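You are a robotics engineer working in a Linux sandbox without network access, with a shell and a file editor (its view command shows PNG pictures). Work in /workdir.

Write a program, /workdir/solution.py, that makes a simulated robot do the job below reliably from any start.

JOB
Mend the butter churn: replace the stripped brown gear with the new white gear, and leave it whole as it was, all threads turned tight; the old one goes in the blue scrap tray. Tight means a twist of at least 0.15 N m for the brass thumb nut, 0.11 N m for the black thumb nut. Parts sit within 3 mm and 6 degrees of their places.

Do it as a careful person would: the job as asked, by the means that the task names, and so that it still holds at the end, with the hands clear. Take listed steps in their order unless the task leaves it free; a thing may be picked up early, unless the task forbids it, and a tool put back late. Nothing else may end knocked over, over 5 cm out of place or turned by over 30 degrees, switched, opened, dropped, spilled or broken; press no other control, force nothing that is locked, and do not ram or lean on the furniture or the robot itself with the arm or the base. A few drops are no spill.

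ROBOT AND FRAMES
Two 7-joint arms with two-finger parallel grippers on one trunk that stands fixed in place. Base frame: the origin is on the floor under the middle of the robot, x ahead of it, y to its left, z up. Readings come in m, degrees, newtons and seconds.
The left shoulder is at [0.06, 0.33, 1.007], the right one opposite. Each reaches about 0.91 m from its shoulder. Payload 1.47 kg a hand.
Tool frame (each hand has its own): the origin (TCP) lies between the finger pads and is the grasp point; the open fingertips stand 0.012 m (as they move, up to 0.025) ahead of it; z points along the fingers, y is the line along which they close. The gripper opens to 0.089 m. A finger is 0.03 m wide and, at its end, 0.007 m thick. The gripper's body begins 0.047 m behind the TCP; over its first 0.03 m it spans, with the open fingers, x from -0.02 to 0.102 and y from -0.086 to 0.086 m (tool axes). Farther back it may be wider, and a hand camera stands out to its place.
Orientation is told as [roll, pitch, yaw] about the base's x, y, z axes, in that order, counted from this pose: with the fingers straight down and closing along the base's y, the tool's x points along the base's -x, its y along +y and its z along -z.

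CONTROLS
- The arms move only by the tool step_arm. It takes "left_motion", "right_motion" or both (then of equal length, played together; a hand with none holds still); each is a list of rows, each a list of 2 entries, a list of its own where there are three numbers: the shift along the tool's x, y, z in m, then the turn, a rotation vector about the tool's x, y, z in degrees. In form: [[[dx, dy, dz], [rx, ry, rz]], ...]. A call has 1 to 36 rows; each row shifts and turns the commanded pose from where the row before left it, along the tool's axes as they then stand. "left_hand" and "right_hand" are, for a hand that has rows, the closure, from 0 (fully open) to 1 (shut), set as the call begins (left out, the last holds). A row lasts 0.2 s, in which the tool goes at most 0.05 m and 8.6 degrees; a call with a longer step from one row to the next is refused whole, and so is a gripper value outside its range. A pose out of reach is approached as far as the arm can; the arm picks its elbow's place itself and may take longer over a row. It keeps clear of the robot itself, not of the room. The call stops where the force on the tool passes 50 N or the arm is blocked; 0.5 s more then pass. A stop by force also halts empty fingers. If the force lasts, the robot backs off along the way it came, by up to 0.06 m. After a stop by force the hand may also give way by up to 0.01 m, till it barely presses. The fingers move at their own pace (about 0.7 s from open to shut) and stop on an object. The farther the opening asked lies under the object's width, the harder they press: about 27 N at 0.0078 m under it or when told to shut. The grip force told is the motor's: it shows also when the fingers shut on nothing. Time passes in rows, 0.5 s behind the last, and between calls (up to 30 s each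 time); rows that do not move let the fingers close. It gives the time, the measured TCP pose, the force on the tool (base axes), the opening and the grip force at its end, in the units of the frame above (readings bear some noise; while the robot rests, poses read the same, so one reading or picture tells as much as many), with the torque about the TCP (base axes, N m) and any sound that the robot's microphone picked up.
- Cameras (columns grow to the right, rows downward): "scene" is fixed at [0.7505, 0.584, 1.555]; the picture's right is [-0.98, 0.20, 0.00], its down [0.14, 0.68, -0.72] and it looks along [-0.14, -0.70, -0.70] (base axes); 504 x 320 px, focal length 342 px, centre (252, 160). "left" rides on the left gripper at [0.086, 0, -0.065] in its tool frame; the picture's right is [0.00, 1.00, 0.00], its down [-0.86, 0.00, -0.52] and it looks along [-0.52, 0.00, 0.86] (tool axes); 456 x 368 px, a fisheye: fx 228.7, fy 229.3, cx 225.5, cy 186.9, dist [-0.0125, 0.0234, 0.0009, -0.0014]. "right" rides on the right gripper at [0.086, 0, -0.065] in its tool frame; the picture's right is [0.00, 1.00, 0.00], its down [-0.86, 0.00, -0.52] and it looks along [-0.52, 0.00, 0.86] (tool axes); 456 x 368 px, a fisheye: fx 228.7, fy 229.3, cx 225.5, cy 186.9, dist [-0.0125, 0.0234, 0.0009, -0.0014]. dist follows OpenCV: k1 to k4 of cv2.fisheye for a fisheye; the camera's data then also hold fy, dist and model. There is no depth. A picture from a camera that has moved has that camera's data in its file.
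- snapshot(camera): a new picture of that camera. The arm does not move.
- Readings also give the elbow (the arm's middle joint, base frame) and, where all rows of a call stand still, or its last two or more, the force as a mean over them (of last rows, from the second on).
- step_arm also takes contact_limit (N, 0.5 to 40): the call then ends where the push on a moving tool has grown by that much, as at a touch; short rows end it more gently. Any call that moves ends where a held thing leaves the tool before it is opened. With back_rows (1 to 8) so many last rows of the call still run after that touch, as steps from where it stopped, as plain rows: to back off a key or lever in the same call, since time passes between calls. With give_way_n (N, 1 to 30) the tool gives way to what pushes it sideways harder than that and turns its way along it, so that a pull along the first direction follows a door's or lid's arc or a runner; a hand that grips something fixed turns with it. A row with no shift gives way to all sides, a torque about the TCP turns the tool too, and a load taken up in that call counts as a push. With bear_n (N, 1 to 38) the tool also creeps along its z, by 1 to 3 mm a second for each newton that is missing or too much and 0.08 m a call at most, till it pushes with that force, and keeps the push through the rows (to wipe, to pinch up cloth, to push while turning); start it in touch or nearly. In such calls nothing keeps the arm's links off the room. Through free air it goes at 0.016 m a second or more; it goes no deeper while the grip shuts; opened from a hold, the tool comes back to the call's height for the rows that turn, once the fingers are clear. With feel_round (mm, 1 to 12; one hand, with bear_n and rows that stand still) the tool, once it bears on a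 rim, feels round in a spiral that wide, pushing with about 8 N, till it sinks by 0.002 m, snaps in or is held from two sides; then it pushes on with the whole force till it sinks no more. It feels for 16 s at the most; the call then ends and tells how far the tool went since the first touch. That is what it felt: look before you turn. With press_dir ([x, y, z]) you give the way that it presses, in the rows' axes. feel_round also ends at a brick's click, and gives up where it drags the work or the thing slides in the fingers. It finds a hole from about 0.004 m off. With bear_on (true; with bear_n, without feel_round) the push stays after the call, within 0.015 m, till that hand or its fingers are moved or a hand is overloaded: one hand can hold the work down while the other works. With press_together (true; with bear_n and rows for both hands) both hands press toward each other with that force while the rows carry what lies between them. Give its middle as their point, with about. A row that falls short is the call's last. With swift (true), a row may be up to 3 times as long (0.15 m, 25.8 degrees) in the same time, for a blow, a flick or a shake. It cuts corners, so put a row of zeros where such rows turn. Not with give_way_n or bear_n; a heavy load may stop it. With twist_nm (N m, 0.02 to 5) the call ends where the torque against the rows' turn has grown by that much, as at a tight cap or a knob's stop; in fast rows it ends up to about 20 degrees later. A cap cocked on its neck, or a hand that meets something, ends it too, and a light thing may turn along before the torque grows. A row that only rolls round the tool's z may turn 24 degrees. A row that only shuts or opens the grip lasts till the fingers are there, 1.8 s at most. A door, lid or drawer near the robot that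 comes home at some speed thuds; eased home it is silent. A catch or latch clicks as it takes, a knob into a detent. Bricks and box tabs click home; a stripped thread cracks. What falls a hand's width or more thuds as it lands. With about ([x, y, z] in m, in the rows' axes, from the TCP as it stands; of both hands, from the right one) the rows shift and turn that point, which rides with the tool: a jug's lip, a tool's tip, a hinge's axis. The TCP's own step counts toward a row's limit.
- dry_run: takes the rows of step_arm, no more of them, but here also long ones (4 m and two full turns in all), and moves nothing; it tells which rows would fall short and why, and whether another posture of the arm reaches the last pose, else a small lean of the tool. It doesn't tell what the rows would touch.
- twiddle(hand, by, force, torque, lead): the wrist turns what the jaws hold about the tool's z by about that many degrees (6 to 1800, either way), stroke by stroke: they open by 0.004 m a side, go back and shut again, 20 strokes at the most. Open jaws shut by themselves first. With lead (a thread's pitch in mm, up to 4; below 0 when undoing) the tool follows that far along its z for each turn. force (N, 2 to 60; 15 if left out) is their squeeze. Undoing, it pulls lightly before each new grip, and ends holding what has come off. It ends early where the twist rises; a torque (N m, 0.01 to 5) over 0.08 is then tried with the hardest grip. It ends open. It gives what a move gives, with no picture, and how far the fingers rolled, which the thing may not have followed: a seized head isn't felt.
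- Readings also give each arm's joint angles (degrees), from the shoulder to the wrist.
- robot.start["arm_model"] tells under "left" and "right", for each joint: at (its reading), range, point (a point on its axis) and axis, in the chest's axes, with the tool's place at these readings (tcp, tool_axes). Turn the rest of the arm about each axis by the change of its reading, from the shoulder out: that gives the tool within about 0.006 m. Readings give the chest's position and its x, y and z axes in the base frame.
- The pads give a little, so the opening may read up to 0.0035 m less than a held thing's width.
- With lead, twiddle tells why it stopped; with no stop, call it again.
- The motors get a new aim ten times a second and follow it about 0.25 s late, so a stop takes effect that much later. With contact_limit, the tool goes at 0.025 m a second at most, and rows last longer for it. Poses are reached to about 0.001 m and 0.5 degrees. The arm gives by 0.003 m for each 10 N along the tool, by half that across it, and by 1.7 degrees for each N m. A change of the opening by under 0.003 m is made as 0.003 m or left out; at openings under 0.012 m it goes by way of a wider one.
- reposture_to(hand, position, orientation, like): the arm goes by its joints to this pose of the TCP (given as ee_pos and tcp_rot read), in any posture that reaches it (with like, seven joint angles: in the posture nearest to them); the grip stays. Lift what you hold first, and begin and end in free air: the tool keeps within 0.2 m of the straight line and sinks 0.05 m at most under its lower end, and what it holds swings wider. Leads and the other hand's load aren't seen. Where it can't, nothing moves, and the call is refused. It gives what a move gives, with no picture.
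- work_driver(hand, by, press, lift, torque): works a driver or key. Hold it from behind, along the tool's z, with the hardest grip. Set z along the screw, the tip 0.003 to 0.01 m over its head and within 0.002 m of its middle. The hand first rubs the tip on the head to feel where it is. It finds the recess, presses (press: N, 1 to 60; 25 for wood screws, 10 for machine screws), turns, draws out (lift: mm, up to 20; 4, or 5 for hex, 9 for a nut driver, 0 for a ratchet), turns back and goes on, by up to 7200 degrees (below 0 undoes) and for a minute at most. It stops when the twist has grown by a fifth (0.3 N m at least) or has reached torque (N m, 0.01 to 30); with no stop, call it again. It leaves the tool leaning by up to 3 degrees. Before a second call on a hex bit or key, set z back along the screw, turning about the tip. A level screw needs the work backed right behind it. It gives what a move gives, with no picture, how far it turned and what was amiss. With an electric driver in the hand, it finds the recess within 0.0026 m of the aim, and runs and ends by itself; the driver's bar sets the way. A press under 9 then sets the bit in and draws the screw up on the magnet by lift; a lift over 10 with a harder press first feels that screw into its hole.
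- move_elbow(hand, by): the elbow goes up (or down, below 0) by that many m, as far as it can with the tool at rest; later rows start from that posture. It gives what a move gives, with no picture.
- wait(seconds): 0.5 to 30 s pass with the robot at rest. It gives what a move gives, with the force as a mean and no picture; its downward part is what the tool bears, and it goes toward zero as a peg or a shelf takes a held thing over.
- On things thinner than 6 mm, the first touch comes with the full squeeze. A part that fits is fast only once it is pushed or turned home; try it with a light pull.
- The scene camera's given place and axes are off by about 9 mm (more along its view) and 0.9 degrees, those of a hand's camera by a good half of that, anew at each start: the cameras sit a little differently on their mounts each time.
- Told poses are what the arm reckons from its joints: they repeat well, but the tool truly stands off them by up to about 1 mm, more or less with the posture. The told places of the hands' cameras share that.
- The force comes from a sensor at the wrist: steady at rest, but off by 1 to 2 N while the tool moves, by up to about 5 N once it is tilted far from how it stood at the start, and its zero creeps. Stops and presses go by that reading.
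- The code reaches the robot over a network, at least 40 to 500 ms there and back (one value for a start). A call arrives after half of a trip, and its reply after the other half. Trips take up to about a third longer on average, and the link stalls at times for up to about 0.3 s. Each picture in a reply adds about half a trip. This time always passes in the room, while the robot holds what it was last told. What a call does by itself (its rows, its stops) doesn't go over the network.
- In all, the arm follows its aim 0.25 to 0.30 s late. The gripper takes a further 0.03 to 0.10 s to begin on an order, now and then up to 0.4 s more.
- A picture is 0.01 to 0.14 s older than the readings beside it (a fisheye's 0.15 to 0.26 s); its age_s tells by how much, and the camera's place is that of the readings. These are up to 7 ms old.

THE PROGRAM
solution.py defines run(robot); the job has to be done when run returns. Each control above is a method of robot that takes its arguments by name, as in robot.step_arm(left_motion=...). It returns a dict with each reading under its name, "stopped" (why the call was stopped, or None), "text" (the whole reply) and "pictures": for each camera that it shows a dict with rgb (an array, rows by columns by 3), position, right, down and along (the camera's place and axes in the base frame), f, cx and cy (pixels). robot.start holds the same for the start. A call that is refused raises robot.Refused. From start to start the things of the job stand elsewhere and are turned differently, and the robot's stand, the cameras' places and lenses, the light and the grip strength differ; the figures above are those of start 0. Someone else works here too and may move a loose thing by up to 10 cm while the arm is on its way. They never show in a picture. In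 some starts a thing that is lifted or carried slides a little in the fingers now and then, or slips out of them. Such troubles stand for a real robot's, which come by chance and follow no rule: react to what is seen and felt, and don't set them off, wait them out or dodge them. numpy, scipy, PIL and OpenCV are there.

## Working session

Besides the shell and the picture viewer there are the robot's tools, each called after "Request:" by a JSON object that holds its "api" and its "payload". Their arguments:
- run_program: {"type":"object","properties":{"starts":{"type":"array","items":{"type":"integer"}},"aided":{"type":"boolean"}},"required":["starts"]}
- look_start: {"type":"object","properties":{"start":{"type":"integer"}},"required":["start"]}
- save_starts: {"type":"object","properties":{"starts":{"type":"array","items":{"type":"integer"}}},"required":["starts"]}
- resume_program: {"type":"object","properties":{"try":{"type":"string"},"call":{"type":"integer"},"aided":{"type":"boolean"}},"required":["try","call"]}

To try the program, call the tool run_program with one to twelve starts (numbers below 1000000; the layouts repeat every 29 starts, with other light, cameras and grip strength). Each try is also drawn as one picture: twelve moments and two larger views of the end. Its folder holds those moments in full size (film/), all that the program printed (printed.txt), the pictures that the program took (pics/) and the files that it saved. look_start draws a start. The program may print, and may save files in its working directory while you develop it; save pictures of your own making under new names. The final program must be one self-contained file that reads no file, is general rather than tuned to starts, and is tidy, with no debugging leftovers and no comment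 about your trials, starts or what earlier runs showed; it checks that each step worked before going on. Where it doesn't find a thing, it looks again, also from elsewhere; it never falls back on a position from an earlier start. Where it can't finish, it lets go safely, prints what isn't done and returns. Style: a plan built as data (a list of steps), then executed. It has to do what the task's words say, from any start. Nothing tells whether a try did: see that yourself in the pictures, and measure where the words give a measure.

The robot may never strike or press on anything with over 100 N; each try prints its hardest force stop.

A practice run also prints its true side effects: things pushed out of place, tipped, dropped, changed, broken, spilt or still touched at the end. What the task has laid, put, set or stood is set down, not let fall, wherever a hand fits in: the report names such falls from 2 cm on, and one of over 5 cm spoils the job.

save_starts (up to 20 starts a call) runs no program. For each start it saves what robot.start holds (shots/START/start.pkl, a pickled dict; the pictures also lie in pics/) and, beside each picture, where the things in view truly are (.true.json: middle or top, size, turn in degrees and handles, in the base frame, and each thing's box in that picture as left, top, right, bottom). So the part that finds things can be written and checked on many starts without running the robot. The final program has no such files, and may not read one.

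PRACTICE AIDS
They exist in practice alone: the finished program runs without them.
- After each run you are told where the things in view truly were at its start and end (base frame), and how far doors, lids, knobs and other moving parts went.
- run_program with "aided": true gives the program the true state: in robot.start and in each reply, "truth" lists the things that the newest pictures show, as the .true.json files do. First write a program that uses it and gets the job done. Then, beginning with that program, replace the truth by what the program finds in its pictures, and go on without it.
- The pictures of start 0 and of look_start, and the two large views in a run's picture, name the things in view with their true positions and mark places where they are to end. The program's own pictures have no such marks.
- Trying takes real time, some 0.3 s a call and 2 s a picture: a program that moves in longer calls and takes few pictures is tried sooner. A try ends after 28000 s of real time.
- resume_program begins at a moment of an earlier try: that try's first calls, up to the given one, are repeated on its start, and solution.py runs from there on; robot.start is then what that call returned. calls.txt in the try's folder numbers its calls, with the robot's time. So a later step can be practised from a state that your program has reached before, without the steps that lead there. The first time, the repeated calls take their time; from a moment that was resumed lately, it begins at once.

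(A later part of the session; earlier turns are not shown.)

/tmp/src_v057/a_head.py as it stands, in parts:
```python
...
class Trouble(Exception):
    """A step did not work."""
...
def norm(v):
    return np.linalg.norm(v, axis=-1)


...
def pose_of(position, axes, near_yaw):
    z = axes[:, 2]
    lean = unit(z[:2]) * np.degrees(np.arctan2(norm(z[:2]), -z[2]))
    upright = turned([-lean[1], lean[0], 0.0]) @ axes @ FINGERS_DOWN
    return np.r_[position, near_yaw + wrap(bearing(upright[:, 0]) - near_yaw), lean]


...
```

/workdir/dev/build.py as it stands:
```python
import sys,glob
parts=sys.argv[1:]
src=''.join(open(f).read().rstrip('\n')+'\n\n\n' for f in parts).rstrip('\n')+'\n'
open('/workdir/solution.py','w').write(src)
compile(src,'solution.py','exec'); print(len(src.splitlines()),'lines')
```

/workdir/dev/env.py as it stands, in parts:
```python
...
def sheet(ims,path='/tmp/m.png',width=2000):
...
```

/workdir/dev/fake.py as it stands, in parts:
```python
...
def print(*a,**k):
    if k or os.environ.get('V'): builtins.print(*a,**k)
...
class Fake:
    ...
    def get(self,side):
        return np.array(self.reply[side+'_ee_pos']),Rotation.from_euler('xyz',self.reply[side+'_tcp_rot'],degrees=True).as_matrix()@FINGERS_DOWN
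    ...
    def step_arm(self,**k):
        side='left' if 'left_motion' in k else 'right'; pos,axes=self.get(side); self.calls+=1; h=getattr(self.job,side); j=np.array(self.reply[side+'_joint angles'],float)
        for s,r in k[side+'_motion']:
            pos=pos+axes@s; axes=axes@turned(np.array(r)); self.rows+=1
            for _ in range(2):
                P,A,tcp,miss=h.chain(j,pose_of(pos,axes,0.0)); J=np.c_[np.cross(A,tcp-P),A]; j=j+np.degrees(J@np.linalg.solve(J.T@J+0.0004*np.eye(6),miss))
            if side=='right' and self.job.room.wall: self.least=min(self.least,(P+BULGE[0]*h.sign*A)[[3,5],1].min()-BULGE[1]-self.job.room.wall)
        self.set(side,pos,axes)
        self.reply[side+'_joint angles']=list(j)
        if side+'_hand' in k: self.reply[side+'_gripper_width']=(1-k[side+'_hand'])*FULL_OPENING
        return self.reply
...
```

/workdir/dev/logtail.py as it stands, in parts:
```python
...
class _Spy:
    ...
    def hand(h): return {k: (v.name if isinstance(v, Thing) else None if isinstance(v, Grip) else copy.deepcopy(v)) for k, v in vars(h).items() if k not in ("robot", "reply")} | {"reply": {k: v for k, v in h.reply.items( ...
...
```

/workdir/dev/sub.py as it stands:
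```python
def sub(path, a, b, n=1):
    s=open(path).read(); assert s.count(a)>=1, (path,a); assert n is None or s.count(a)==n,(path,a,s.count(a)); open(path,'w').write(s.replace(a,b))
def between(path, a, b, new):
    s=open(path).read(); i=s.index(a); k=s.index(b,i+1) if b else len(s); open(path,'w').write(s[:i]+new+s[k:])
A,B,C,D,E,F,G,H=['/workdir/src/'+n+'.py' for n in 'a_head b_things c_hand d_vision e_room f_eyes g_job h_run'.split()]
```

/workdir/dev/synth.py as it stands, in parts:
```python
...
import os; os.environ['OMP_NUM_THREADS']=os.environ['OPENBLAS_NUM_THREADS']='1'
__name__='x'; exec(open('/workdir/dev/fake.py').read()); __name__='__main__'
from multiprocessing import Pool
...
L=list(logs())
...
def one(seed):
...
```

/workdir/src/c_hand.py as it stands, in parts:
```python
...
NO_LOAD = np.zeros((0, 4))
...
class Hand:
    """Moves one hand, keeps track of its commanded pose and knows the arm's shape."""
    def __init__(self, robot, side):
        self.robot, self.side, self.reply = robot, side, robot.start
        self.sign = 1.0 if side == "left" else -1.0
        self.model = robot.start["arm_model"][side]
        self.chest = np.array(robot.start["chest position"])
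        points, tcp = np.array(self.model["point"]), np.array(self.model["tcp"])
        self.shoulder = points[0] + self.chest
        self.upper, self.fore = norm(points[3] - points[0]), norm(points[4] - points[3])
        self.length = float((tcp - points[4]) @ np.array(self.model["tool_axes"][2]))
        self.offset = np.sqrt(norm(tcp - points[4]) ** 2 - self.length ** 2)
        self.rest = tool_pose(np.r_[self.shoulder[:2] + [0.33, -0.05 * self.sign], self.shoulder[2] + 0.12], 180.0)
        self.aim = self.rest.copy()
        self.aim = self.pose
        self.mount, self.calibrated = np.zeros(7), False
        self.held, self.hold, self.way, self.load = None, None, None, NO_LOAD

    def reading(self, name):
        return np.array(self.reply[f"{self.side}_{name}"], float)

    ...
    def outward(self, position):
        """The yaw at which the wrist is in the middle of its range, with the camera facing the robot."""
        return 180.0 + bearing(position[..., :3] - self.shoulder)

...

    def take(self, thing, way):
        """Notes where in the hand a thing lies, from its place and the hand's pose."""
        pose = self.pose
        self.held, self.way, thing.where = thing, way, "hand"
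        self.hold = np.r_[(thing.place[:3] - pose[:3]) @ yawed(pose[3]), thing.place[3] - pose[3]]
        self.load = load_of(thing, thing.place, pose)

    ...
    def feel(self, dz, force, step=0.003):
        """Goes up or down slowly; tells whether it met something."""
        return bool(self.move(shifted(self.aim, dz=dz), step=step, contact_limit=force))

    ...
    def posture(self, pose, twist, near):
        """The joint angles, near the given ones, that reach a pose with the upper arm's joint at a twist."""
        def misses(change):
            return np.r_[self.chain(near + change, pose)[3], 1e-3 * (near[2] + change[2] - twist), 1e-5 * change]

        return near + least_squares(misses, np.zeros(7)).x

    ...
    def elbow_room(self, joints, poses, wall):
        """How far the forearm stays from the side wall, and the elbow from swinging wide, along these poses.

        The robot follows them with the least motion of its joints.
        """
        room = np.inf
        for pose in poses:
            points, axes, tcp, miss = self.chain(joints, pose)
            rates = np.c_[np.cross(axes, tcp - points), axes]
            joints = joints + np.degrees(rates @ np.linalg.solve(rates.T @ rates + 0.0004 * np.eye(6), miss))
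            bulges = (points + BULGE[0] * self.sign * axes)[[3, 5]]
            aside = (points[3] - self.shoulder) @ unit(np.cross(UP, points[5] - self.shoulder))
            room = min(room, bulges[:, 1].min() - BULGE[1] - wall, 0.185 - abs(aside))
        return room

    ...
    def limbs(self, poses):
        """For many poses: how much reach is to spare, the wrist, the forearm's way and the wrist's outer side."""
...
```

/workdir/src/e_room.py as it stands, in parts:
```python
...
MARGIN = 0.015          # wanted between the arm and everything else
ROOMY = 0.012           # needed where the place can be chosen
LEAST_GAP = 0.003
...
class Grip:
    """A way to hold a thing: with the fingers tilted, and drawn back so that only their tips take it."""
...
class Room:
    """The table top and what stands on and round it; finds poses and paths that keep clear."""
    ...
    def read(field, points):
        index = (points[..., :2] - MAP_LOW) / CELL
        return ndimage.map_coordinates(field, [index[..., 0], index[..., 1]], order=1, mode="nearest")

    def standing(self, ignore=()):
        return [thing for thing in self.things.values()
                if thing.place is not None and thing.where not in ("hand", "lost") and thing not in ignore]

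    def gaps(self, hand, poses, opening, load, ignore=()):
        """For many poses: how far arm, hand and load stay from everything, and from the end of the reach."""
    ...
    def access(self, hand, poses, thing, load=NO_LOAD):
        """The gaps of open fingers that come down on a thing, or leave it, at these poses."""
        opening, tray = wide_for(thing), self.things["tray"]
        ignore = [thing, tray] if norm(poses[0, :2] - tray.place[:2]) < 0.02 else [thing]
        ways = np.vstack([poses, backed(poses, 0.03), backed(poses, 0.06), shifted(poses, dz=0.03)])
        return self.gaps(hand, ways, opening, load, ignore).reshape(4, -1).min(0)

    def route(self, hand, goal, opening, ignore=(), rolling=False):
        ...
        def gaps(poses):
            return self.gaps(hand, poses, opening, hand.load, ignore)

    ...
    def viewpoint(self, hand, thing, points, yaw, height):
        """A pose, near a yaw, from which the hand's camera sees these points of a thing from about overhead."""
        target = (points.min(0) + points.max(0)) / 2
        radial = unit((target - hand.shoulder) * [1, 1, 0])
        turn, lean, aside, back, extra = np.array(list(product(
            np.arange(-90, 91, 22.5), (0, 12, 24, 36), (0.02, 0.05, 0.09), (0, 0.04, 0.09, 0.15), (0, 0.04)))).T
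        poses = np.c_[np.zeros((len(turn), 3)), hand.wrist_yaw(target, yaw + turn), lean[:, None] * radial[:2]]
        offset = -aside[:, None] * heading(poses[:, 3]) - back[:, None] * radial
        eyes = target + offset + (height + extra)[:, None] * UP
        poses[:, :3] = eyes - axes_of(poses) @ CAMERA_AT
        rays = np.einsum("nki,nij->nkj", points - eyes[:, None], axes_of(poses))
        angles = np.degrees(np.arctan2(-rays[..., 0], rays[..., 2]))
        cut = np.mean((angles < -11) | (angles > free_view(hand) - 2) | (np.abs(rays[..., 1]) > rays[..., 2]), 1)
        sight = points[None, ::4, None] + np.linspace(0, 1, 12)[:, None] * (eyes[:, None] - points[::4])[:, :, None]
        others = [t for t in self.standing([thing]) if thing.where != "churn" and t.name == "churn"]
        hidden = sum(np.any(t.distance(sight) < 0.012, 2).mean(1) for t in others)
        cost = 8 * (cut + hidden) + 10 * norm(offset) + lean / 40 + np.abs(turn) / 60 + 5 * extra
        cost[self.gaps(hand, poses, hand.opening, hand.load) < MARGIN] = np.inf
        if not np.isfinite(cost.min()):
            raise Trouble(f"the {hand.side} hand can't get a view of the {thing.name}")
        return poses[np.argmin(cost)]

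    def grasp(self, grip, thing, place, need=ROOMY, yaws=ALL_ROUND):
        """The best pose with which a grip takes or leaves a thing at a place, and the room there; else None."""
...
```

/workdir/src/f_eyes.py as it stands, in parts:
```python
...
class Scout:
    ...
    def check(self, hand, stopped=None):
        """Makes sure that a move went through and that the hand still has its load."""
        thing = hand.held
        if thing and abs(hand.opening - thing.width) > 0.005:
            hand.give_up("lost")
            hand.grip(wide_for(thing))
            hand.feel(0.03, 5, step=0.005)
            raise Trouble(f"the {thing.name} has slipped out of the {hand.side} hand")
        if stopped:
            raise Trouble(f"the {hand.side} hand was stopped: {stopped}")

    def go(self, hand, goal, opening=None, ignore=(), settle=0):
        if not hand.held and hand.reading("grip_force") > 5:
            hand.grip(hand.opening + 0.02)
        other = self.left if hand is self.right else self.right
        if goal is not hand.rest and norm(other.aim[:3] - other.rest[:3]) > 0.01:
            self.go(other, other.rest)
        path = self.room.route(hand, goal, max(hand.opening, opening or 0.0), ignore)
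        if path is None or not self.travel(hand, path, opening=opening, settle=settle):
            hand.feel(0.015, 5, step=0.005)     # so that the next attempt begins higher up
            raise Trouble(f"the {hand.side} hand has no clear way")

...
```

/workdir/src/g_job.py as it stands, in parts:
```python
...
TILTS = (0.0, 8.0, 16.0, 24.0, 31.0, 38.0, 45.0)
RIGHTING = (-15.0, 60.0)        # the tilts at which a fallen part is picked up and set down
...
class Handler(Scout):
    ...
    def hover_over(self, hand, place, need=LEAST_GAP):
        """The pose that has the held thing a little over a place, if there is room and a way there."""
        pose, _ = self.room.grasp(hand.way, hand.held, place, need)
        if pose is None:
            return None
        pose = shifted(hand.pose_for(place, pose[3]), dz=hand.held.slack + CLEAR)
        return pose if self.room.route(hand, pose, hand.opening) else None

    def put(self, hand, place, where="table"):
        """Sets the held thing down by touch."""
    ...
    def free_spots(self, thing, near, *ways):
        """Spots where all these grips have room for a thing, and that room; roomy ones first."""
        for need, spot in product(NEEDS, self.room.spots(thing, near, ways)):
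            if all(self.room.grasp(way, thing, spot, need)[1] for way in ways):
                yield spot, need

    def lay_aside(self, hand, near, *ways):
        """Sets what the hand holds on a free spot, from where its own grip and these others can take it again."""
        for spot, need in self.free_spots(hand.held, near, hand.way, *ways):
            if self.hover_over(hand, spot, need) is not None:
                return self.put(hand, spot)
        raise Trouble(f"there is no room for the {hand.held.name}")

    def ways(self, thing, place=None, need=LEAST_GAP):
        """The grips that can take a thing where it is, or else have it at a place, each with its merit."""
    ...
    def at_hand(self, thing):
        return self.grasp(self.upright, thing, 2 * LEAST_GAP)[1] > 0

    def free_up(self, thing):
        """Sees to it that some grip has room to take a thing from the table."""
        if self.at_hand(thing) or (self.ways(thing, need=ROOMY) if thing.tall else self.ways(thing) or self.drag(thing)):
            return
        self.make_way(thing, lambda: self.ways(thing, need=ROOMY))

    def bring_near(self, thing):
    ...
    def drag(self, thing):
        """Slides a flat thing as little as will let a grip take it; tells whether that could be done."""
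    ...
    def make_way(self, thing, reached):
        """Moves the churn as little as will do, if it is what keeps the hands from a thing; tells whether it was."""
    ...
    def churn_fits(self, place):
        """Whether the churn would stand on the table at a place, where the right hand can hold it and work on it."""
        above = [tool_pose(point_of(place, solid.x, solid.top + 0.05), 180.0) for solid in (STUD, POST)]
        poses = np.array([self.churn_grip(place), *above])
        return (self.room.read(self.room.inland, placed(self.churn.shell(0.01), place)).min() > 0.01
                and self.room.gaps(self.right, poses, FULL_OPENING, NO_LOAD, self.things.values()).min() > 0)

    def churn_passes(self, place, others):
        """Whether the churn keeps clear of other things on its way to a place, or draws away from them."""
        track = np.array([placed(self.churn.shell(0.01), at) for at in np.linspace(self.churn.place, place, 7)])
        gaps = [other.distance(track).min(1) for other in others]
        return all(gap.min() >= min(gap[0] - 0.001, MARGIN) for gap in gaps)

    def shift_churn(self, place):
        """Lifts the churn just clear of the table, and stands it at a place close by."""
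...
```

```bash
cd /workdir && cat > /tmp/dbg.py <<'E'
_rt=Room.route
def _r(self,hand,goal,opening,ignore=(),rolling=False):
    r=_rt(self,hand,goal,opening,ignore,rolling)
    if r is None and rolling: builtins.print('  noroute',hand.side,hand.aim.round(3),goal.round(3),self.gaps(hand,np.array([hand.aim,goal]),opening,hand.load,ignore).round(3),hand.limbs(np.array([hand.aim,goal]))[0].round(3))
    return r
Room.route=_r
_se=Hand.set_elbow
def _s(self,path,wall):
    j=self.reading('joint angles'); r=_se(self,path,wall)
    if r<-0.005: builtins.print('   elbow',self.side,round(r,3),'now',round(self.elbow_room(self.reading('joint angles'),[self.aim],wall),3),j.round(0),self.reading('joint angles').round(0),self.aim.round(2),path[-1].round(2))
    return r
Hand.set_elbow=_s
_vp=Room.viewpoint
def _v(self,hand,thing,points,yaw,height):
    try: return _vp(self,hand,thing,points,yaw,height)
    except Trouble:
        builtins.print('   noview',thing.name,thing.place.round(2),round(yaw-hand.outward(thing.place)),height); raise
Room.viewpoint=_v
E
for s in 284 298 339; do D=1 W=1 python3 dev/synth.py - $s | cut -c1-260 | uniq | head -12; done
```

```text
  noroute left [  0.526  -0.032   0.865 180.011   0.023  -0.022] [  0.625  -0.055   0.841 180.      0.     -0.   ] [ 0.023 -0.003] [0.124 0.036]
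    284 the left hand has no clear way scrap>pick>pick>come_down
  noroute left [  0.526  -0.032   0.865 180.011   0.023  -0.022] [  0.625  -0.055   0.841 180.      0.     -0.   ] [ 0.023 -0.003] [0.124 0.036]
    284 the left hand has no clear way scrap>pick>pick>come_down
  noroute left [  0.526  -0.032   0.865 180.011   0.023  -0.022] [  0.625  -0.055   0.841 180.      0.     -0.   ] [ 0.023 -0.003] [0.124 0.036]
    284 the left hand has no clear way scrap>pick>pick>come_down
  noroute left [  0.526  -0.032   0.865 180.011   0.023  -0.022] [  0.625  -0.055   0.841 180.      0.     -0.   ] [ 0.023 -0.003] [0.124 0.036]
    284 the left hand has no clear way scrap>pick>pick>come_down
284 FAIL [put the brown gear in the tray: the left hand has no clear way] [put the brown gear in the tray: the left hand has no clear way] [] least 0.014 8s
1 failed, 1 with trouble, of 1
   elbow right -0.01 now -0.01 [ 18. 114.  54. -68. -24.  96. -59.] [ 18. 114.  54. -68. -24.  96. -59.] [  0.68  -0.41   0.83 209.99  26.82  15.53] [  0.61  -0.13   1.01 198.86  11.31   4.01]
   elbow right -0.01 now -0.01 [ 18. 114.  54. -68. -24.  96. -59.] [ 18. 114.  54. -68. -24.  96. -59.] [  0.68  -0.41   0.83 209.99  26.82  15.53] [  0.64  -0.27   0.92 204.43  19.07   9.77]
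   elbow right -0.01 now -0.01 [ 18. 114.  54. -68. -24.  96. -59.] [ 18. 114.  54. -68. -24.  96. -59.] [  0.68  -0.41   0.83 209.99  26.82  15.53] [  0.66  -0.36   0.87 207.77  23.72  13.23]
    298 the right hand has no clear way install>locate
   elbow right -0.011 now -0.011 [ 17. 112.  53. -68. -25.  97. -58.] [ 17. 112.  53. -68. -25.  97. -58.] [  0.68  -0.41   0.85 209.99  26.82  15.53] [  0.61  -0.13   1.01 198.86  11.31   4.01]
   elbow right -0.011 now -0.011 [ 17. 112.  53. -68. -25.  97. -58.] [ 17. 112.  53. -68. -25.  97. -58.] [  0.68  -0.41   0.85 209.99  26.82  15.53] [  0.64  -0.27   0.93 204.43  19.07   9.77]
   elbow right -0.011 now -0.011 [ 17. 112.  53. -68. -25.  97. -58.] [ 17. 112.  53. -68. -25.  97. -58.] [  0.68  -0.41   0.85 209.99  26.82  15.53] [  0.66  -0.36   0.88 207.77  23.72  13.23]
    298 the right hand has no clear way install>locate
   elbow right -0.008 now -0.008 [ 16. 110.  52. -67. -25.  99. -58.] [ 18. 108.  56. -67. -30.  98. -59.] [  0.68  -0.41   0.86 209.99  26.82  15.53] [  0.61  -0.13   1.01 198.86  11.31   4.01]
   elbow right -0.008 now -0.008 [ 18. 108.  56. -67. -30.  98. -59.] [ 18. 108.  56. -67. -30.  98. -59.] [  0.68  -0.41   0.86 209.99  26.82  15.53] [  0.64  -0.27   0.94 204.43  19.07   9.77]
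   elbow right -0.008 now -0.008 [ 18. 108.  56. -67. -30.  98. -59.] [ 18. 108.  56. -67. -30.  98. -59.] [  0.68  -0.41   0.86 209.99  26.82  15.53] [  0.66  -0.36   0.89 207.77  23.72  13.23]
    298 the right hand has no clear way install>locate
   noview tray [ 0.81  0.21  0.74 44.57] -80 0.19
    339 the left hand can't get a view of the tray scrap>pick>pick>calibrate>locate>_v>viewpoint
   noview tray [ 0.81  0.21  0.74 44.57] -80 0.19
    339 the left hand can't get a view of the tray scrap>pick>pick>calibrate>locate>_v>viewpoint
   noview tray [ 0.81  0.21  0.74 44.57] -80 0.19
    339 the left hand can't get a view of the tray scrap>pick>pick>calibrate>locate>_v>viewpoint
   noview tray [ 0.81  0.21  0.74 44.57] -80 0.19
    339 the left hand can't get a view of the tray scrap>pick>pick>calibrate>locate>_v>viewpoint
339 FAIL ["put the brown gear in the tray: the left hand cant get a view of the tray"] ["put the brown gear in the tray: the left hand cant get a view of the tray"] [] least 0.026 6s
1 failed, 1 with trouble, of 1
```

```bash
cd /workdir && cat > /tmp/dbg.py <<'E'
builtins.print(L[0][1]['start']['arm_model']['right']['range'])
_sa=Fake.step_arm
def _s(self,**k):
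    a=self.reply['right_joint angles']; p=self.get('right')[0]; r=_sa(self,**k); b=self.reply['right_joint angles']
    if b[3]<25 and a[3]>0: builtins.print('  step',np.round(a),np.round(b),p.round(2),self.get('right')[0].round(2),[f.name for f in traceback.extract_stack()][-7:-2])
    return r
Fake.step_arm=_s
_rp=Fake.reposture_to
def _p(self,hand,position,orientation,like):
    a=self.reply[hand+'_joint angles']
    if like[3]<25: builtins.print('  repo',np.round(a),np.round(like))
    return _rp(self,hand,position,orientation,like)
Fake.reposture_to=_p
E
D=1 python3 dev/synth.py - 298 | cut -c1-260 | uniq | head -12
```

```text
[[-175.0, 175.0], [-116.0, 118.0], [-175.0, 175.0], [-3.0, 181.0], [-175.0, 175.0], [-95.0, 178.0], [-175.0, 175.0]]
  step [-14.  14.  38.  97. -10.  61.   7.] [ 15.  62.  29.  23. -26.  98.   6.] [ 0.61 -0.13  1.03] [ 0.71 -0.09  0.97] ['take_off', 'feel_top', 'go', 'travel', 'move']
  step [ 15.  62.  29.  23. -26.  98.   6.] [ 15.  62.  29.  23. -25.  98.   6.] [ 0.71 -0.09  0.97] [ 0.71 -0.09  0.97] ['one', 'remove', 'take_off', 'feel_top', 'grip']
  step [ 15.  62.  29.  23. -25.  98.   6.] [ 15.  63.  29.  23. -26.  97.   6.] [ 0.71 -0.09  0.97] [ 0.71 -0.09  0.96] ['remove', 'take_off', 'feel_top', '_feel', 'move']
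  step [ 15.  63.  29.  23. -26.  97.   6.] [ 15.  62.  29.  23. -25.  98.   6.] [ 0.71 -0.09  0.96] [ 0.71 -0.09  0.97] ['one', 'remove', 'take_off', 'feel_top', 'move']
  step [ 15.  62.  29.  23. -25.  98.   6.] [ 17.  63.  22.  20. -19.  98.  69.] [ 0.71 -0.09  0.97] [ 0.71 -0.09  0.97] ['take_off', 'come_down', 'go', 'travel', 'move']
  step [ 17.  63.  22.  20. -19.  98.  69.] [ 20.  71.  21.   7. -21. 102.  67.] [ 0.71 -0.09  0.97] [ 0.71 -0.09  0.95] ['one', 'remove', 'take_off', 'come_down', 'move']
  step [ 20.  71.  21.   7. -21. 102.  67.] [ 20.  71.  21.   7. -21. 102.  67.] [ 0.71 -0.09  0.95] [ 0.71 -0.09  0.95] ['one', 'remove', 'take_off', 'seize', 'grip']
  step [ 20.  71.  21.   7. -21. 102.  67.] [  19.   71.   30.    7.  -29.  102. -152.] [ 0.71 -0.09  0.95] [ 0.71 -0.09  0.95] ['one', 'remove', 'take_off', 'unscrew', 'roll']
  step [  19.   71.   30.    7.  -29.  102. -152.] [  16.   64.   31.   19.  -28.  100. -150.] [ 0.71 -0.09  0.95] [ 0.71 -0.09  0.97] ['one', 'remove', 'take_off', '_feel', 'move']
  step [  16.   64.   31.   19.  -28.  100. -150.] [ 13.  85.  30. -20. -33. 112.  69.] [ 0.71 -0.09  0.97] [ 0.71 -0.26  0.92] ['lay_aside', 'put', 'go', 'travel', 'move']
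  step [ 34.  82.  24.   1. -24.  97.  55.] [ 40.  96.  11. -10. -37.  78.  60.] [0.65 0.06 0.87] [0.72 0.07 0.83] ['pick', 'come_down', 'go', 'travel', 'move']
```

```bash
cd /workdir && cat > /tmp/e4.py <<'E'
exec(open('dev/sub.py').read())
sub(C,'''            bulges = (points''','''            joints[3] = max(joints[3], 8.0)     # the elbow bends one way only
            bulges = (points''')
sub('/workdir/dev/fake.py',"miss))\n            if side=='right'","miss)); j[3]=max(j[3],4.0)\n            if side=='right'")
sub(C,'''        self.held, self.hold, self.way, self.load = None, None, None, NO_LOAD
''','''        self.held, self.hold, self.way, self.load = None, None, None, NO_LOAD
        self.dead_ends = np.zeros((0, 6))       # poses to which it has found no way
''')
sub(C,'''    def take(self, thing, way):''','''    def shuns(self, poses):
        """For many poses: whether they lie close to a dead end."""
        return np.any(norm((poses[:, None] - self.dead_ends) * [1, 1, 1, 0.001, 0.004, 0.004]) < 0.025, 1)

    def take(self, thing, way):''')
sub(E,'''        return self.gaps(hand, ways, opening, load, ignore).reshape(4, -1).min(0)
''','''        return (self.gaps(hand, ways, opening, load, ignore) - hand.shuns(ways)).reshape(4, -1).min(0)
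''')
sub(E,'''        turn, lean, aside, back, extra = np.array(list(product(
            np.arange(-90, 91, 22.5), (0, 12, 24, 36), (0.02, 0.05, 0.09), (0, 0.04, 0.09, 0.15), (0, 0.04)))).T
''','''        turns = (*np.arange(-90, 91, 22.5), -135, 135, 180)
        turn, lean, aside, back, extra = np.array(list(product(
            turns, (0, 12, 24, 36), (0.02, 0.05, 0.09), (0, 0.04, 0.09, 0.15), (0, 0.04)))).T
''')
sub(E,'''        cost = 8 * (cut + hidden) + 10 * norm(offset) + lean / 40 + np.abs(turn) / 60 + 5 * extra
        cost[self.gaps(hand, poses, hand.opening, hand.load) < MARGIN] = np.inf
''','''        cost = 8 * (cut + hidden + (np.abs(turn) > 90)) + 10 * norm(offset) + lean / 40 + np.abs(turn) / 60 + 5 * extra
        cost[(self.gaps(hand, poses, hand.opening, hand.load) < MARGIN) | hand.shuns(poses)] = np.inf
''')
sub(F,'''            hand.feel(0.015, 5, step=0.005)     # so that the next attempt begins higher up
''','''            hand.dead_ends = np.vstack([hand.dead_ends, goal])
            hand.feel(0.015, 5, step=0.005)     # so that the next attempt begins higher up
''')
sub(G,'''        for spot, need in self.free_spots(hand.held, near, hand.way, *ways):
            if self.hover_over(hand, spot, need) is not None:
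                return self.put(hand, spot)
        raise Trouble(f"there is no room for the {hand.held.name}")
''','''        thing = hand.held
        for spot, need in self.free_spots(thing, near, hand.way, *ways):
            if self.leaves_room(thing, spot) and self.hover_over(hand, spot, need) is not None:
                return self.put(hand, spot)
        raise Trouble(f"there is no room for the {thing.name}")

    def leaves_room(self, thing, spot):
        """Whether the cover, if it has yet to come off, will find a spot with a thing at this one."""
        if self.cover.where != "churn" or self.things["brown gear"].where != "churn":
            return True
        spots = self.room.spots(self.cover, self.churn.place, [self.upright])
        return any(self.room.grasp(self.upright, self.cover, other, 2 * LEAST_GAP)[1]
                   for other in spots[norm(spots - spot) > 0.06 + thing.radius])
''')
sub(G,'''        if self.at_hand(thing) or (self.ways(thing, need=ROOMY) if thing.tall else self.ways(thing) or self.drag(thing)):
            return
        self.make_way(thing, lambda: self.ways(thing, need=ROOMY))
''','''        if self.at_hand(thing) or self.ways(thing, need=ROOMY if thing.tall else LEAST_GAP):
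            return
        if thing.tall or not self.drag(thing):
            self.make_way(thing, lambda: self.ways(thing, need=ROOMY))
''')
E
python3 /tmp/e4.py; awk 'length>120{print FILENAME": "FNR}' src/*.py; W=1 python3 dev/synth.py - 81 193 261 284 298 339 | cut -c1-260 | uniq
```

```text
    81 the brown gear can't be brought where it has to go scrap>relay
    284 the left hand has no clear way scrap>pick>pick>come_down
81 FAIL ["put the brown gear in the tray: the brown gear cant be brought where it has to go"] ["put the brown gear in the tray: the brown gear cant be brought where it has to go"] [] least 0.012 22s
193 ok [] [] [brown:l16/20, cover:r0/9] least 0.007 12s
261 ok [] [] [brown:l24/30] least -0.017 10s
284 ok [put the brown gear in the tray: the left hand has no clear way] [] [brown:l0/6, white:l0/30, white:r0/4] least 0.011 10s
298 ok [] [] [brown:r24/30, white:r31/30] least -0.245 68s
339 ok [] [] [brown:l38/30, white:l0/30] least 0.025 9s
1 failed, 2 with trouble, of 6
```

```bash
cd /workdir && cat > /tmp/dbg.py <<'E'
_sa=Fake.step_arm
def _s(self,**k):
    a=self.reply['right_joint angles']; p=self.get('right')[0]; l=self.least; r=_sa(self,**k); b=self.reply['right_joint angles']
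    if self.least<min(l,0) or (b[3]<10 and a[3]>10): builtins.print('  step',round(self.least,3),np.round(a),np.round(b),p.round(2),self.get('right')[0].round(2),[f.name for f in traceback.extract_stack()][-7:-2])
    return r
Fake.step_arm=_s
E
for s in 261 298; do D=1 python3 dev/synth.py - $s | cut -c1-260 | uniq | head -12; done; grep -h "joint angles\|j3" runs/054_start1000/trace.txt | head -2 | cut -c1-250
```

```text
  step 0.022 [   6.   65.   37.   22.  -33.   97. -149.] [ 11.  70.  30.  10. -29. 101. -27.] [ 0.73 -0.17  0.95] [ 0.73 -0.17  0.95] ['<module>', 'one', 'install', 'screw_down', 'roll']
  step 0.022 [  8.  62.  26.  23. -23.  98. -25.] [ 21.  83.  26.   4. -37. 134. -52.] [ 0.73 -0.17  0.97] [ 0.66 -0.25  1.04] ['install', 'locate', 'go', 'travel', 'move']
  step -0.017 [ 11.  75.  13. -20. -15. 125. -43.] [ 4. 26. -2. 94.  1. 60. 32.] [ 0.66 -0.25  1.04] [ 0.65 -0.31  0.9 ] ['pick', 'locate', 'go', 'travel', 'move']
261 ok [] [] [brown:l24/30] least -0.017 11s
0 failed, 0 with trouble, of 1
  step 0.039 [ 17.  63.  22.  20. -19.  98.  69.] [ 20.  71.  21.   7. -21. 102.  67.] [ 0.71 -0.09  0.97] [ 0.71 -0.09  0.95] ['one', 'remove', 'take_off', 'come_down', 'move']
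  step 0.039 [  16.   64.   31.   19.  -28.  100. -150.] [ 16.  95.  21.   4. -27. 131.  62.] [ 0.71 -0.09  0.97] [ 0.71 -0.26  0.92] ['lay_aside', 'put', 'go', 'travel', 'move']
  step 0.039 [566. 646.  42.  25. 312. 248. 528.] [553. 652.  81.   4. 287. 258. 527.] [ 0.61 -0.13  1.03] [ 0.68 -0.11  0.95] ['take_off', 'come_down', 'go', 'travel', 'move']
  step 0.039 [569. 643.  87.  26. 273. 254. 506.] [523. 648.  95.   4. 281. 254. 557.] [ 0.68 -0.11  0.94] [ 0.68 -0.11  0.94] ['one', 'remove', 'take_off', 'seize', 'grip']
  step -0.015 [2351.  995.   76. 1480. -799. 1701. 1211.] [2339.  991.   86. 1456. -808. 1707. 1223.] [ 0.7  -0.4   0.84] [ 0.7  -0.4   0.79] ['install', 'pick', 'pick', 'come_down', 'move']
  step -0.018 [2350.  992.   86. 1478. -808. 1707. 1212.] [2338.  994.   87. 1455. -809. 1706. 1223.] [ 0.7  -0.4   0.79] [ 0.7  -0.4   0.81] ['one', 'install', 'pick', 'pick', 'move']
  step -0.245 [2354. 1008.   -9. 1441. -711. 1692. 1166.] [3256. -489.  709. 1412.  186. 1795. 1554.] [ 0.71 -0.13  0.96] [ 0.71 -0.09  0.98] ['<genexpr>', 'travel', '<genexpr>', 'travel', 'move']
298 ok [] [] [brown:r24/30, white:r31/30] least -0.245 71s
0 failed, 0 with trouble, of 1
#1 t4 l get_ready>straighten>reposture 0r {'hand': 'left'} p[0.3905 0.2798 1.1266] r[   0.1   -0.2 -180. ] F[ 0.3 -0.2  0.1] T[0.03 0.05 0.  ] w0.0887 j3 0.7 
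#2 t8 r get_ready>straighten>reposture 0r {'hand': 'right'} p[ 0.3897 -0.28    1.1269] r[   0.3   -0.1 -179.9] F[-0.2 -0.2  0.3] T[ 0.04 -0.04 -0.01] w0.0887 j3 -0.3 
```

```bash
cd /workdir && python3 - <<'E'
exec(open('/workdir/dev/sub.py').read())
sub(C,'''            joints[3] = max(joints[3], 8.0)     # the elbow bends one way only
''','')
sub('/workdir/dev/fake.py',"miss)); j[3]=max(j[3],4.0)\n","miss))\n            if j[3]<-3: j=h.posture(pose_of(pos,axes,0.0),j[2],j+[0,-25,0,45,0,-20,0])\n")
E
W=1 python3 dev/synth.py - 193 261 284 298 339 | cut -c1-260 | uniq; (python3 dev/upsets.py fall 1 > /tmp/fall_out.txt 2>&1 &); sleep 480; cat /tmp/fall_out.txt
```

```text
    284 the left hand has no clear way scrap>pick>pick>come_down
193 ok [] [] [brown:l16/20, cover:r0/9] least 0.007 12s
261 ok [] [] [brown:l24/30] least 0.013 11s
284 ok [put the brown gear in the tray: the left hand has no clear way] [] [brown:l0/6, white:l0/30, white:r0/4] least 0.011 11s
298 ok [] [] [brown:r24/30, white:r31/30] least 0.016 16s
339 ok [] [] [brown:l38/30, white:l0/30] least 0.025 9s
0 failed, 1 with trouble, of 5
```

```bash
cd /workdir; for i in $(seq 56); do pgrep -f upsets.py >/dev/null || break; sleep 10; done; cut -c1-260 /tmp/fall_out.txt; python3 - <<'E'
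exec(open('/workdir/dev/env.py').read())
f=sorted(glob.glob('/tmp/ups/*.png'))
if f: sheet([cv2.imread(x) for x in f[:12]],'/tmp/ups_fall.png',1960)
E
```

```text
black nut 1 of 39
brass nut 1 of 39
brown gear 0 of 26
cover 2 of 40
crank 1 of 39
white gear 0 of 25
31/3/0 fell to [ 0.616 -0.366] lying 265 churn [ 0.72 -0.35] [tip55>55.0, tip0>0.0, tip0>0.0, tip0>0.0, tip0>0.0, tip0>0.0, tip0>0.0] take off the black nut: the black nut cant be stood up 11s
33/5/0 fell to [ 0.551 -0.18 ] lying 225 churn [ 0.67 -0.25] [tip0>0.0, tip0>0.0, tip0>0.0, tip0>0.0, tip0>0.0, tip0>0.0, tip0>0.0] take off the brass nut: the brass nut cant be stood up 11s
33/6/0 fell to [ 0.574 -0.201] flat churn [ 0.67 -0.25] [cover:r45/28, cover:r38/25, cover:r38/25] later: the right hand cant get at the cover 7s
37/13/0 fell to [ 0.782 -0.115] flat churn [ 0.66 -0.13] [] fit the crank: the crank cant be brought where it has to go 9s
46/10/0 fell to [ 0.7   -0.328] flat churn [ 0.72 -0.2 ] [] fit the cover: the cover cant be brought where it has to go 7s
```

View /tmp/ups_fall.png

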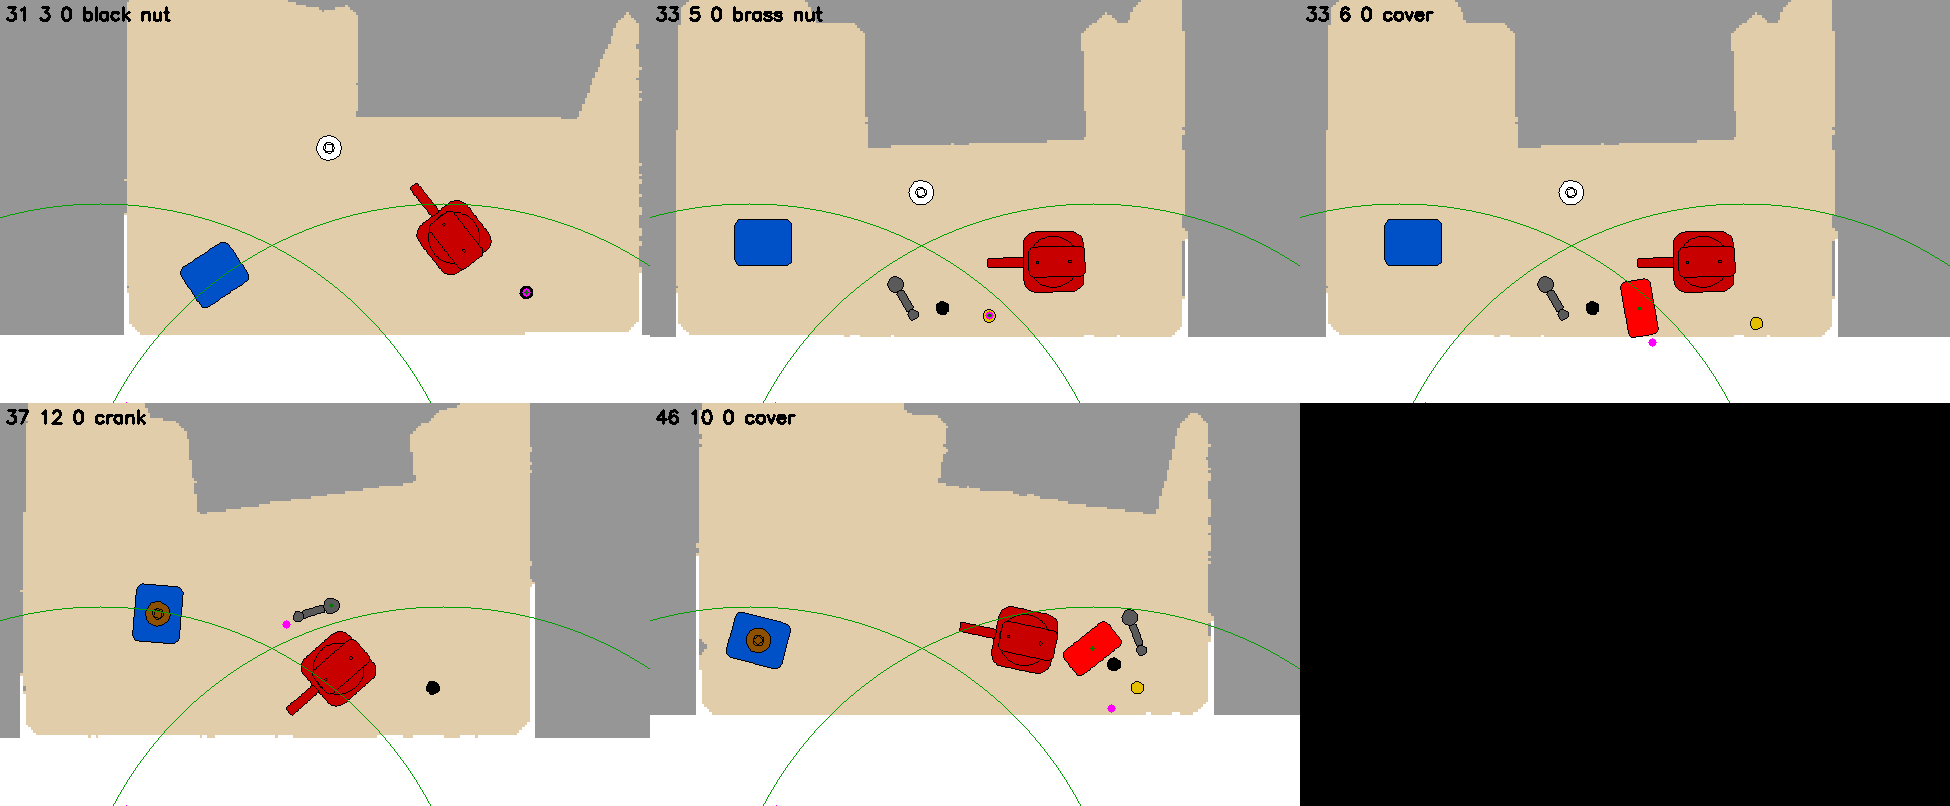

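```bash
cd /workdir; grep "churn\[" /tmp/ups.txt | tr -d "'" | cut -c1-230; sed -n '/def tip_back/,/return fallen.place/p' src/g_job.py
```

```text
32/8/0 fell to [ 0.72  -0.143] flat churn [ 0.62 -0.15] [white:r8/13, churn[ 0.   -0.05  0.  ], white:r0/6, churn[0.   0.05 0.  ]] None 2s
32/12/0 fell to [ 0.673 -0.072] lying 291 churn [ 0.62 -0.15] [churn[ 0.   -0.05  0.  ], tip0>60.0, churn[0.     0.0501 0.    ]] None 3s
33/7/0 fell to [ 0.655 -0.346] flat churn [ 0.67 -0.25] [churn[0.   0.05 0.  ], brown:l0/30, churn[-0.   -0.05  0.  ]] None 6s
35/3/0 fell to [ 0.826 -0.255] lying 221 churn [ 0.7  -0.23] [churn[-0.04 -0.05  0.  ], tip24>24.0, tip-15>60.0, churn[0.04 0.05 0.  ]] None 5s
35/14/0 fell to [ 0.808 -0.253] lying 169 churn [ 0.7  -0.23] [churn[0.  0.1 0. ], tip16>16.0, tip0>60.0, churn[ 0.  -0.1  0. ]] None 4s
36/8/0 fell to [ 0.773 -0.078] flat churn [ 0.69 -0.24] [churn[ 0.  0. 30.], white:r45/18, white:r16/30, churn[  0.       0.0001 -30.    ]] None 2s
36/10/0 fell to [ 0.689 -0.132] flat churn [ 0.69 -0.24] [churn[ 0.   -0.05 30.  ], churn[  0.       0.0499 -30.    ]] None 4s
37/6/0 fell to [ 0.564 -0.051] flat churn [ 0.66 -0.13] [churn[  0.04   0.   -30.  ], cover:r0/6, churn[-0.04    0.0001 30.    ]] None 3s
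40/10/0 fell to [ 0.559 -0.232] flat churn [ 0.61 -0.13] [churn[0.   0.05 0.  ], churn[ 0.     -0.0499  0.    ]] None 3s
41/4/0 fell to [ 0.655 -0.451] flat churn [ 0.69 -0.35] [churn[0.   0.05 0.  ], churn[ 0.   -0.05  0.  ]] None 4s
43/14/0 fell to [ 0.628 -0.263] flat churn [ 0.67 -0.19] [churn[0.   0.05 0.  ], black:r45/29, churn[-0.   -0.05  0.  ]] None 8s
44/13/0 fell to [ 0.762 -0.174] lying 278 churn [ 0.65 -0.17] [churn[-0.04 -0.05  0.  ], tip-15>60.0, churn[0.04 0.05 0.  ]] None 4s
45/5/0 fell to [ 0.694 -0.253] lying 133 churn [ 0.68 -0.15] [churn[0.   0.05 0.  ], tip-15>60.0, churn[ 0.   -0.05  0.  ]] None 4s
45/7/0 fell to [ 0.655 -0.237] flat churn [ 0.68 -0.15] [churn[0.   0.05 0.  ], churn[ 0.   -0.05  0.  ]] None 4s
46/8/0 fell to [ 0.652 -0.068] lying 172 churn [ 0.72 -0.2 ] [churn[-0.04 -0.05  0.  ], white:r45+/19, tip-15>60.0, churn[0.0399 0.05   0.    ]] None 3s
47/4/0 fell to [ 0.698 -0.336] lying 332 churn [ 0.7  -0.23] [churn[0.   0.05 0.  ], tip-15>60.0, churn[-0.   -0.05  0.  ]] None 3s
47/7/0 fell to [ 0.647 -0.323] flat churn [ 0.7  -0.23] [churn[ 0.  0. 55.], brown:r31/4, churn[  0.0001   0.     -55.    ]] None 5s
48/10/0 fell to [ 0.763 -0.18 ] flat churn [ 0.68 -0.28] [churn[-0.04  0.    0.  ], cover:r0/9, churn[0.04 0.   0.  ]] None 3s
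51/13/0 fell to [ 0.66  -0.165] lying 301 churn [ 0.67 -0.06] [churn[-0.04  0.05  0.  ], tip-15>60.0, churn[ 0.04   -0.0499  0.    ]] None 3s
52/3/0 fell to [ 0.63  -0.231] lying 295 churn [ 0.65 -0.13] [churn[0.04 0.   0.  ], tip-15>60.0, churn[-0.04 -0.    0.  ]] None 3s
52/4/0 fell to [ 0.667 -0.205] flat churn [ 0.65 -0.13] [churn[-0.04  0.05  0.  ], crank:r0/9, churn[ 0.04 -0.05  0.  ]] None 4s
53/10/0 fell to [0.732 0.057] flat churn [ 0.66 -0.05] [churn[  0.    -0.05 -30.  ], cover:l45/30, churn[ 0.    0.05 30.  ]] None 4s
56/4/0 fell to [ 0.625 -0.323] lying 311 churn [ 0.66 -0.23] [churn[0.04 0.   0.  ], tip38>38.0, tip-15>60.0, churn[-0.04  0.    0.  ]] None 5s
    def tip_back(self, thing, place):
        """Takes a part that lies with its top toward the place's yaw, and sets it down tipped back by the wrist.

        A part that the hands can't take that way round is only brought nearer.  Tells where it is then.
        """
        def choice(need=LEAST_GAP):
            for way, turns, fallen.width, last_tilt in plans:
                pose, _ = self.room.grasp(way, fallen, place, need, place[3] + turns)
                if pose is not None:
                    return way.hand, pose, last_tilt
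            return None

        size = min(max(thing.radius, 0.7 * thing.height), 0.035)
        fallen = Thing(thing.name, (cylinder(2 * size, 0.0, 0.03),), (), True, grip_z=0.028, slack=0.03, place=place)
        hands = (self.right, self.left)
        plans = [(Grip(hand, tilt), np.array([180.0, 168.0, 192.0]), 0.035, RIGHTING[1])
                 for tilt in (RIGHTING[0], 0.0) for hand in hands]
        plans += [(Grip(hand, tilt), np.arange(60.0, 301.0, 10.0), min(2 * size, 0.06), tilt)
                  for tilt in (*TILTS, RIGHTING[1] - 5) for hand in hands]
        if not (choice() or self.make_way(fallen, lambda: choice(ROOMY))):
            raise Trouble(f"the {thing.name} lies out of reach")
        hand, pose, last_tilt = choice()
        self.come_down(hand, fallen, pose, 0.05)
        if hand.grip(0.0) < 0.008:
            raise Trouble(f"the {hand.side} hand has missed the {thing.name}")
        fallen.width = hand.opening
        hand.take(fallen, Grip(hand, last_tilt))
        self.check(hand, hand.move(shifted(hand.aim, dz=0.04), step=0.0125))
        self.lay_aside(hand, place, *([self.upright] if hand is self.right else []))
        return fallen.place
```

```bash
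cd /workdir && python3 - <<'E'
exec(open('/workdir/dev/sub.py').read())
sub(G,'''        plans += [(Grip(hand, tilt), np.arange(60.0, 301.0, 10.0), min(2 * size, 0.06), tilt)
                  for tilt in (*TILTS, RIGHTING[1] - 5) for hand in hands]
''','''        plans += [(Grip(hand, tilt), 180.0 + np.linspace(-spread, spread, 13), min(2 * size, 0.06), tilt)
                  for spread, tilt, hand in product((45.0, 120.0), (*TILTS, RIGHTING[1] - 5), hands)]
''')
E
W=1 python3 dev/upsets.py fall 1 31/3/0 33/5/0 | cut -c1-200
cat > dev/shifttail.py <<'E'
# ---- development only: moves the churn with parts on
def _shift(job, move):
    if job.churn_home is None: job.churn_home = job.churn.place
    place = job.churn_home + move
    print("! shift", move, job.churn_fits(place), job.churn_passes(place, [t for t in job.room.standing([job.churn]) if t.where != "churn"]))
    job.shift_churn(place)
    print("! at", job.churn.place - job.churn_home)
PLAN = PLAN[:3] + [("shift", _shift, np.array([-0.02, 0.0, 0, 30.0]))] + PLAN[3:9] + PLAN[10:13] + [("shift", _shift, np.array([0, 0.03, 0, -20.0]))] + PLAN[13:]
E
python3 dev/build.py src/*.py dev/logtail.py dev/shifttail.py; python3 -c "
exec(open('dev/env.py').read())
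for i,p in enumerate(PLAN): print(i,p[0])"
```

```text
    fell to [ 0.616 -0.366] lying 265 slip remove>lay_aside>put>put 
    fell to [ 0.551 -0.18 ] lying 225 slip remove>lay_aside>put>put 
black nut 0 of 1
brass nut 0 of 1
31/3/0 fell to [ 0.616 -0.366] lying 265 churn [ 0.72 -0.35] [tip55>55.0, tip0>0.0, tip-15>60.0] None 5s
33/5/0 fell to [ 0.551 -0.18 ] lying 225 churn [ 0.67 -0.25] [tip0>0.0, tip-15>60.0] None 5s
1849 lines
0 straighten the arms
1 survey the table
2 measure the churn
3 take off the black nut
4 take off the crank
5 take off the brass nut
6 take off the cover
7 put the brown gear in the tray
8 fit the white gear
9 stand the churn where it stood
10 fit the cover
11 screw on the brass nut
12 fit the crank
13 screw on the black nut
14 stand the churn where it stood
15 point the crank as it was
16 take the hands away
```

Request:
{"api": "run_program", "payload": {"starts": [301,309], "aided": true}}

```text
start 301: the program ran to its end; ended at 999 s after 436 calls; force stops 0; side effects: none; picture: runs/058_start301/film.png
truly, at the start (base frame, m): butter churn middle [0.605, -0.101, 0.855], turned -87.0 degrees; new white gear middle [0.731, -0.204, 0.77], turned 178.0 degrees; gear cover middle [0.607, -0.141, 0.917], turned -87.0 degrees; churn crank middle [0.61, -0.197, 0.963], turned -87.0 degrees; brass thumb nut middle [0.605, -0.103, 0.929], turned -87.0 degrees; black thumb nut middle [0.608, -0.166, 0.969], turned -87.0 degrees; stripped brown gear middle [0.608, -0.166, 0.93], turned -87.0 degrees; churn scrap top [0.602, 0.198, 0.744], turned -85.0 degrees
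truly, at the end (base frame, m): butter churn middle [0.604, -0.101, 0.855], turned -87.0 degrees; new white gear middle [0.608, -0.166, 0.93], turned -179.0 degrees; gear cover middle [0.606, -0.141, 0.917], turned -87.0 degrees; churn crank middle [0.609, -0.197, 0.963], turned -89.0 degrees; brass thumb nut middle [0.604, -0.103, 0.929], turned -179.0 degrees; black thumb nut middle [0.607, -0.166, 0.969], turned -109.0 degrees; stripped brown gear middle [0.601, 0.197, 0.774], turned -11.0 degrees; churn scrap top [0.602, 0.198, 0.744], turned -85.0 degrees; blue scrap tray middle [0.602, 0.198, 0.751], turned -85.0 degrees
! shift [-0.02  0.    0.   30.  ] False True
! at [-0.0218  0.0007  0.     29.852 ]
! shift [  0.     0.03   0.   -20.  ] True True
! at [ -0.0012   0.0296   0.     -19.7377]
The churn is mended.

start 309: the program ran to its end; ended at 1183 s after 447 calls; force stops 0; side effects: none; picture: runs/058_start309/film.png
truly, at the start (base frame, m): butter churn middle [0.682, -0.247, 0.855], turned -99.0 degrees; new white gear middle [0.808, 0.037, 0.77], turned 47.0 degrees; gear cover middle [0.676, -0.286, 0.917], turned -99.0 degrees; churn crank middle [0.667, -0.342, 0.963], turned -99.0 degrees; brass thumb nut middle [0.682, -0.249, 0.929], turned -99.0 degrees; black thumb nut middle [0.672, -0.311, 0.969], turned -99.0 degrees; stripped brown gear middle [0.672, -0.311, 0.93], turned -99.0 degrees; churn scrap top [0.652, 0.158, 0.744], turned -79.0 degrees
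truly, at the end (base frame, m): butter churn middle [0.679, -0.246, 0.855], turned -99.0 degrees; new white gear middle [0.67, -0.31, 0.93], turned -10.0 degrees; gear cover middle [0.673, -0.285, 0.917], turned -99.0 degrees; churn crank middle [0.664, -0.341, 0.963], turned -100.0 degrees; brass thumb nut middle [0.679, -0.248, 0.929], turned -163.0 degrees; black thumb nut middle [0.669, -0.31, 0.969], turned -127.0 degrees; stripped brown gear middle [0.652, 0.157, 0.774], turned -20.0 degrees; churn scrap top [0.652, 0.158, 0.744], turned -79.0 degrees
! shift [-0.02  0.    0.   30.  ] True True
! at [-0.0212 -0.0009  0.     29.8947]
! shift [  0.     0.03   0.   -20.  ] True True
! at [  0.0004   0.0292   0.     -19.703 ]
The churn is mended.
```

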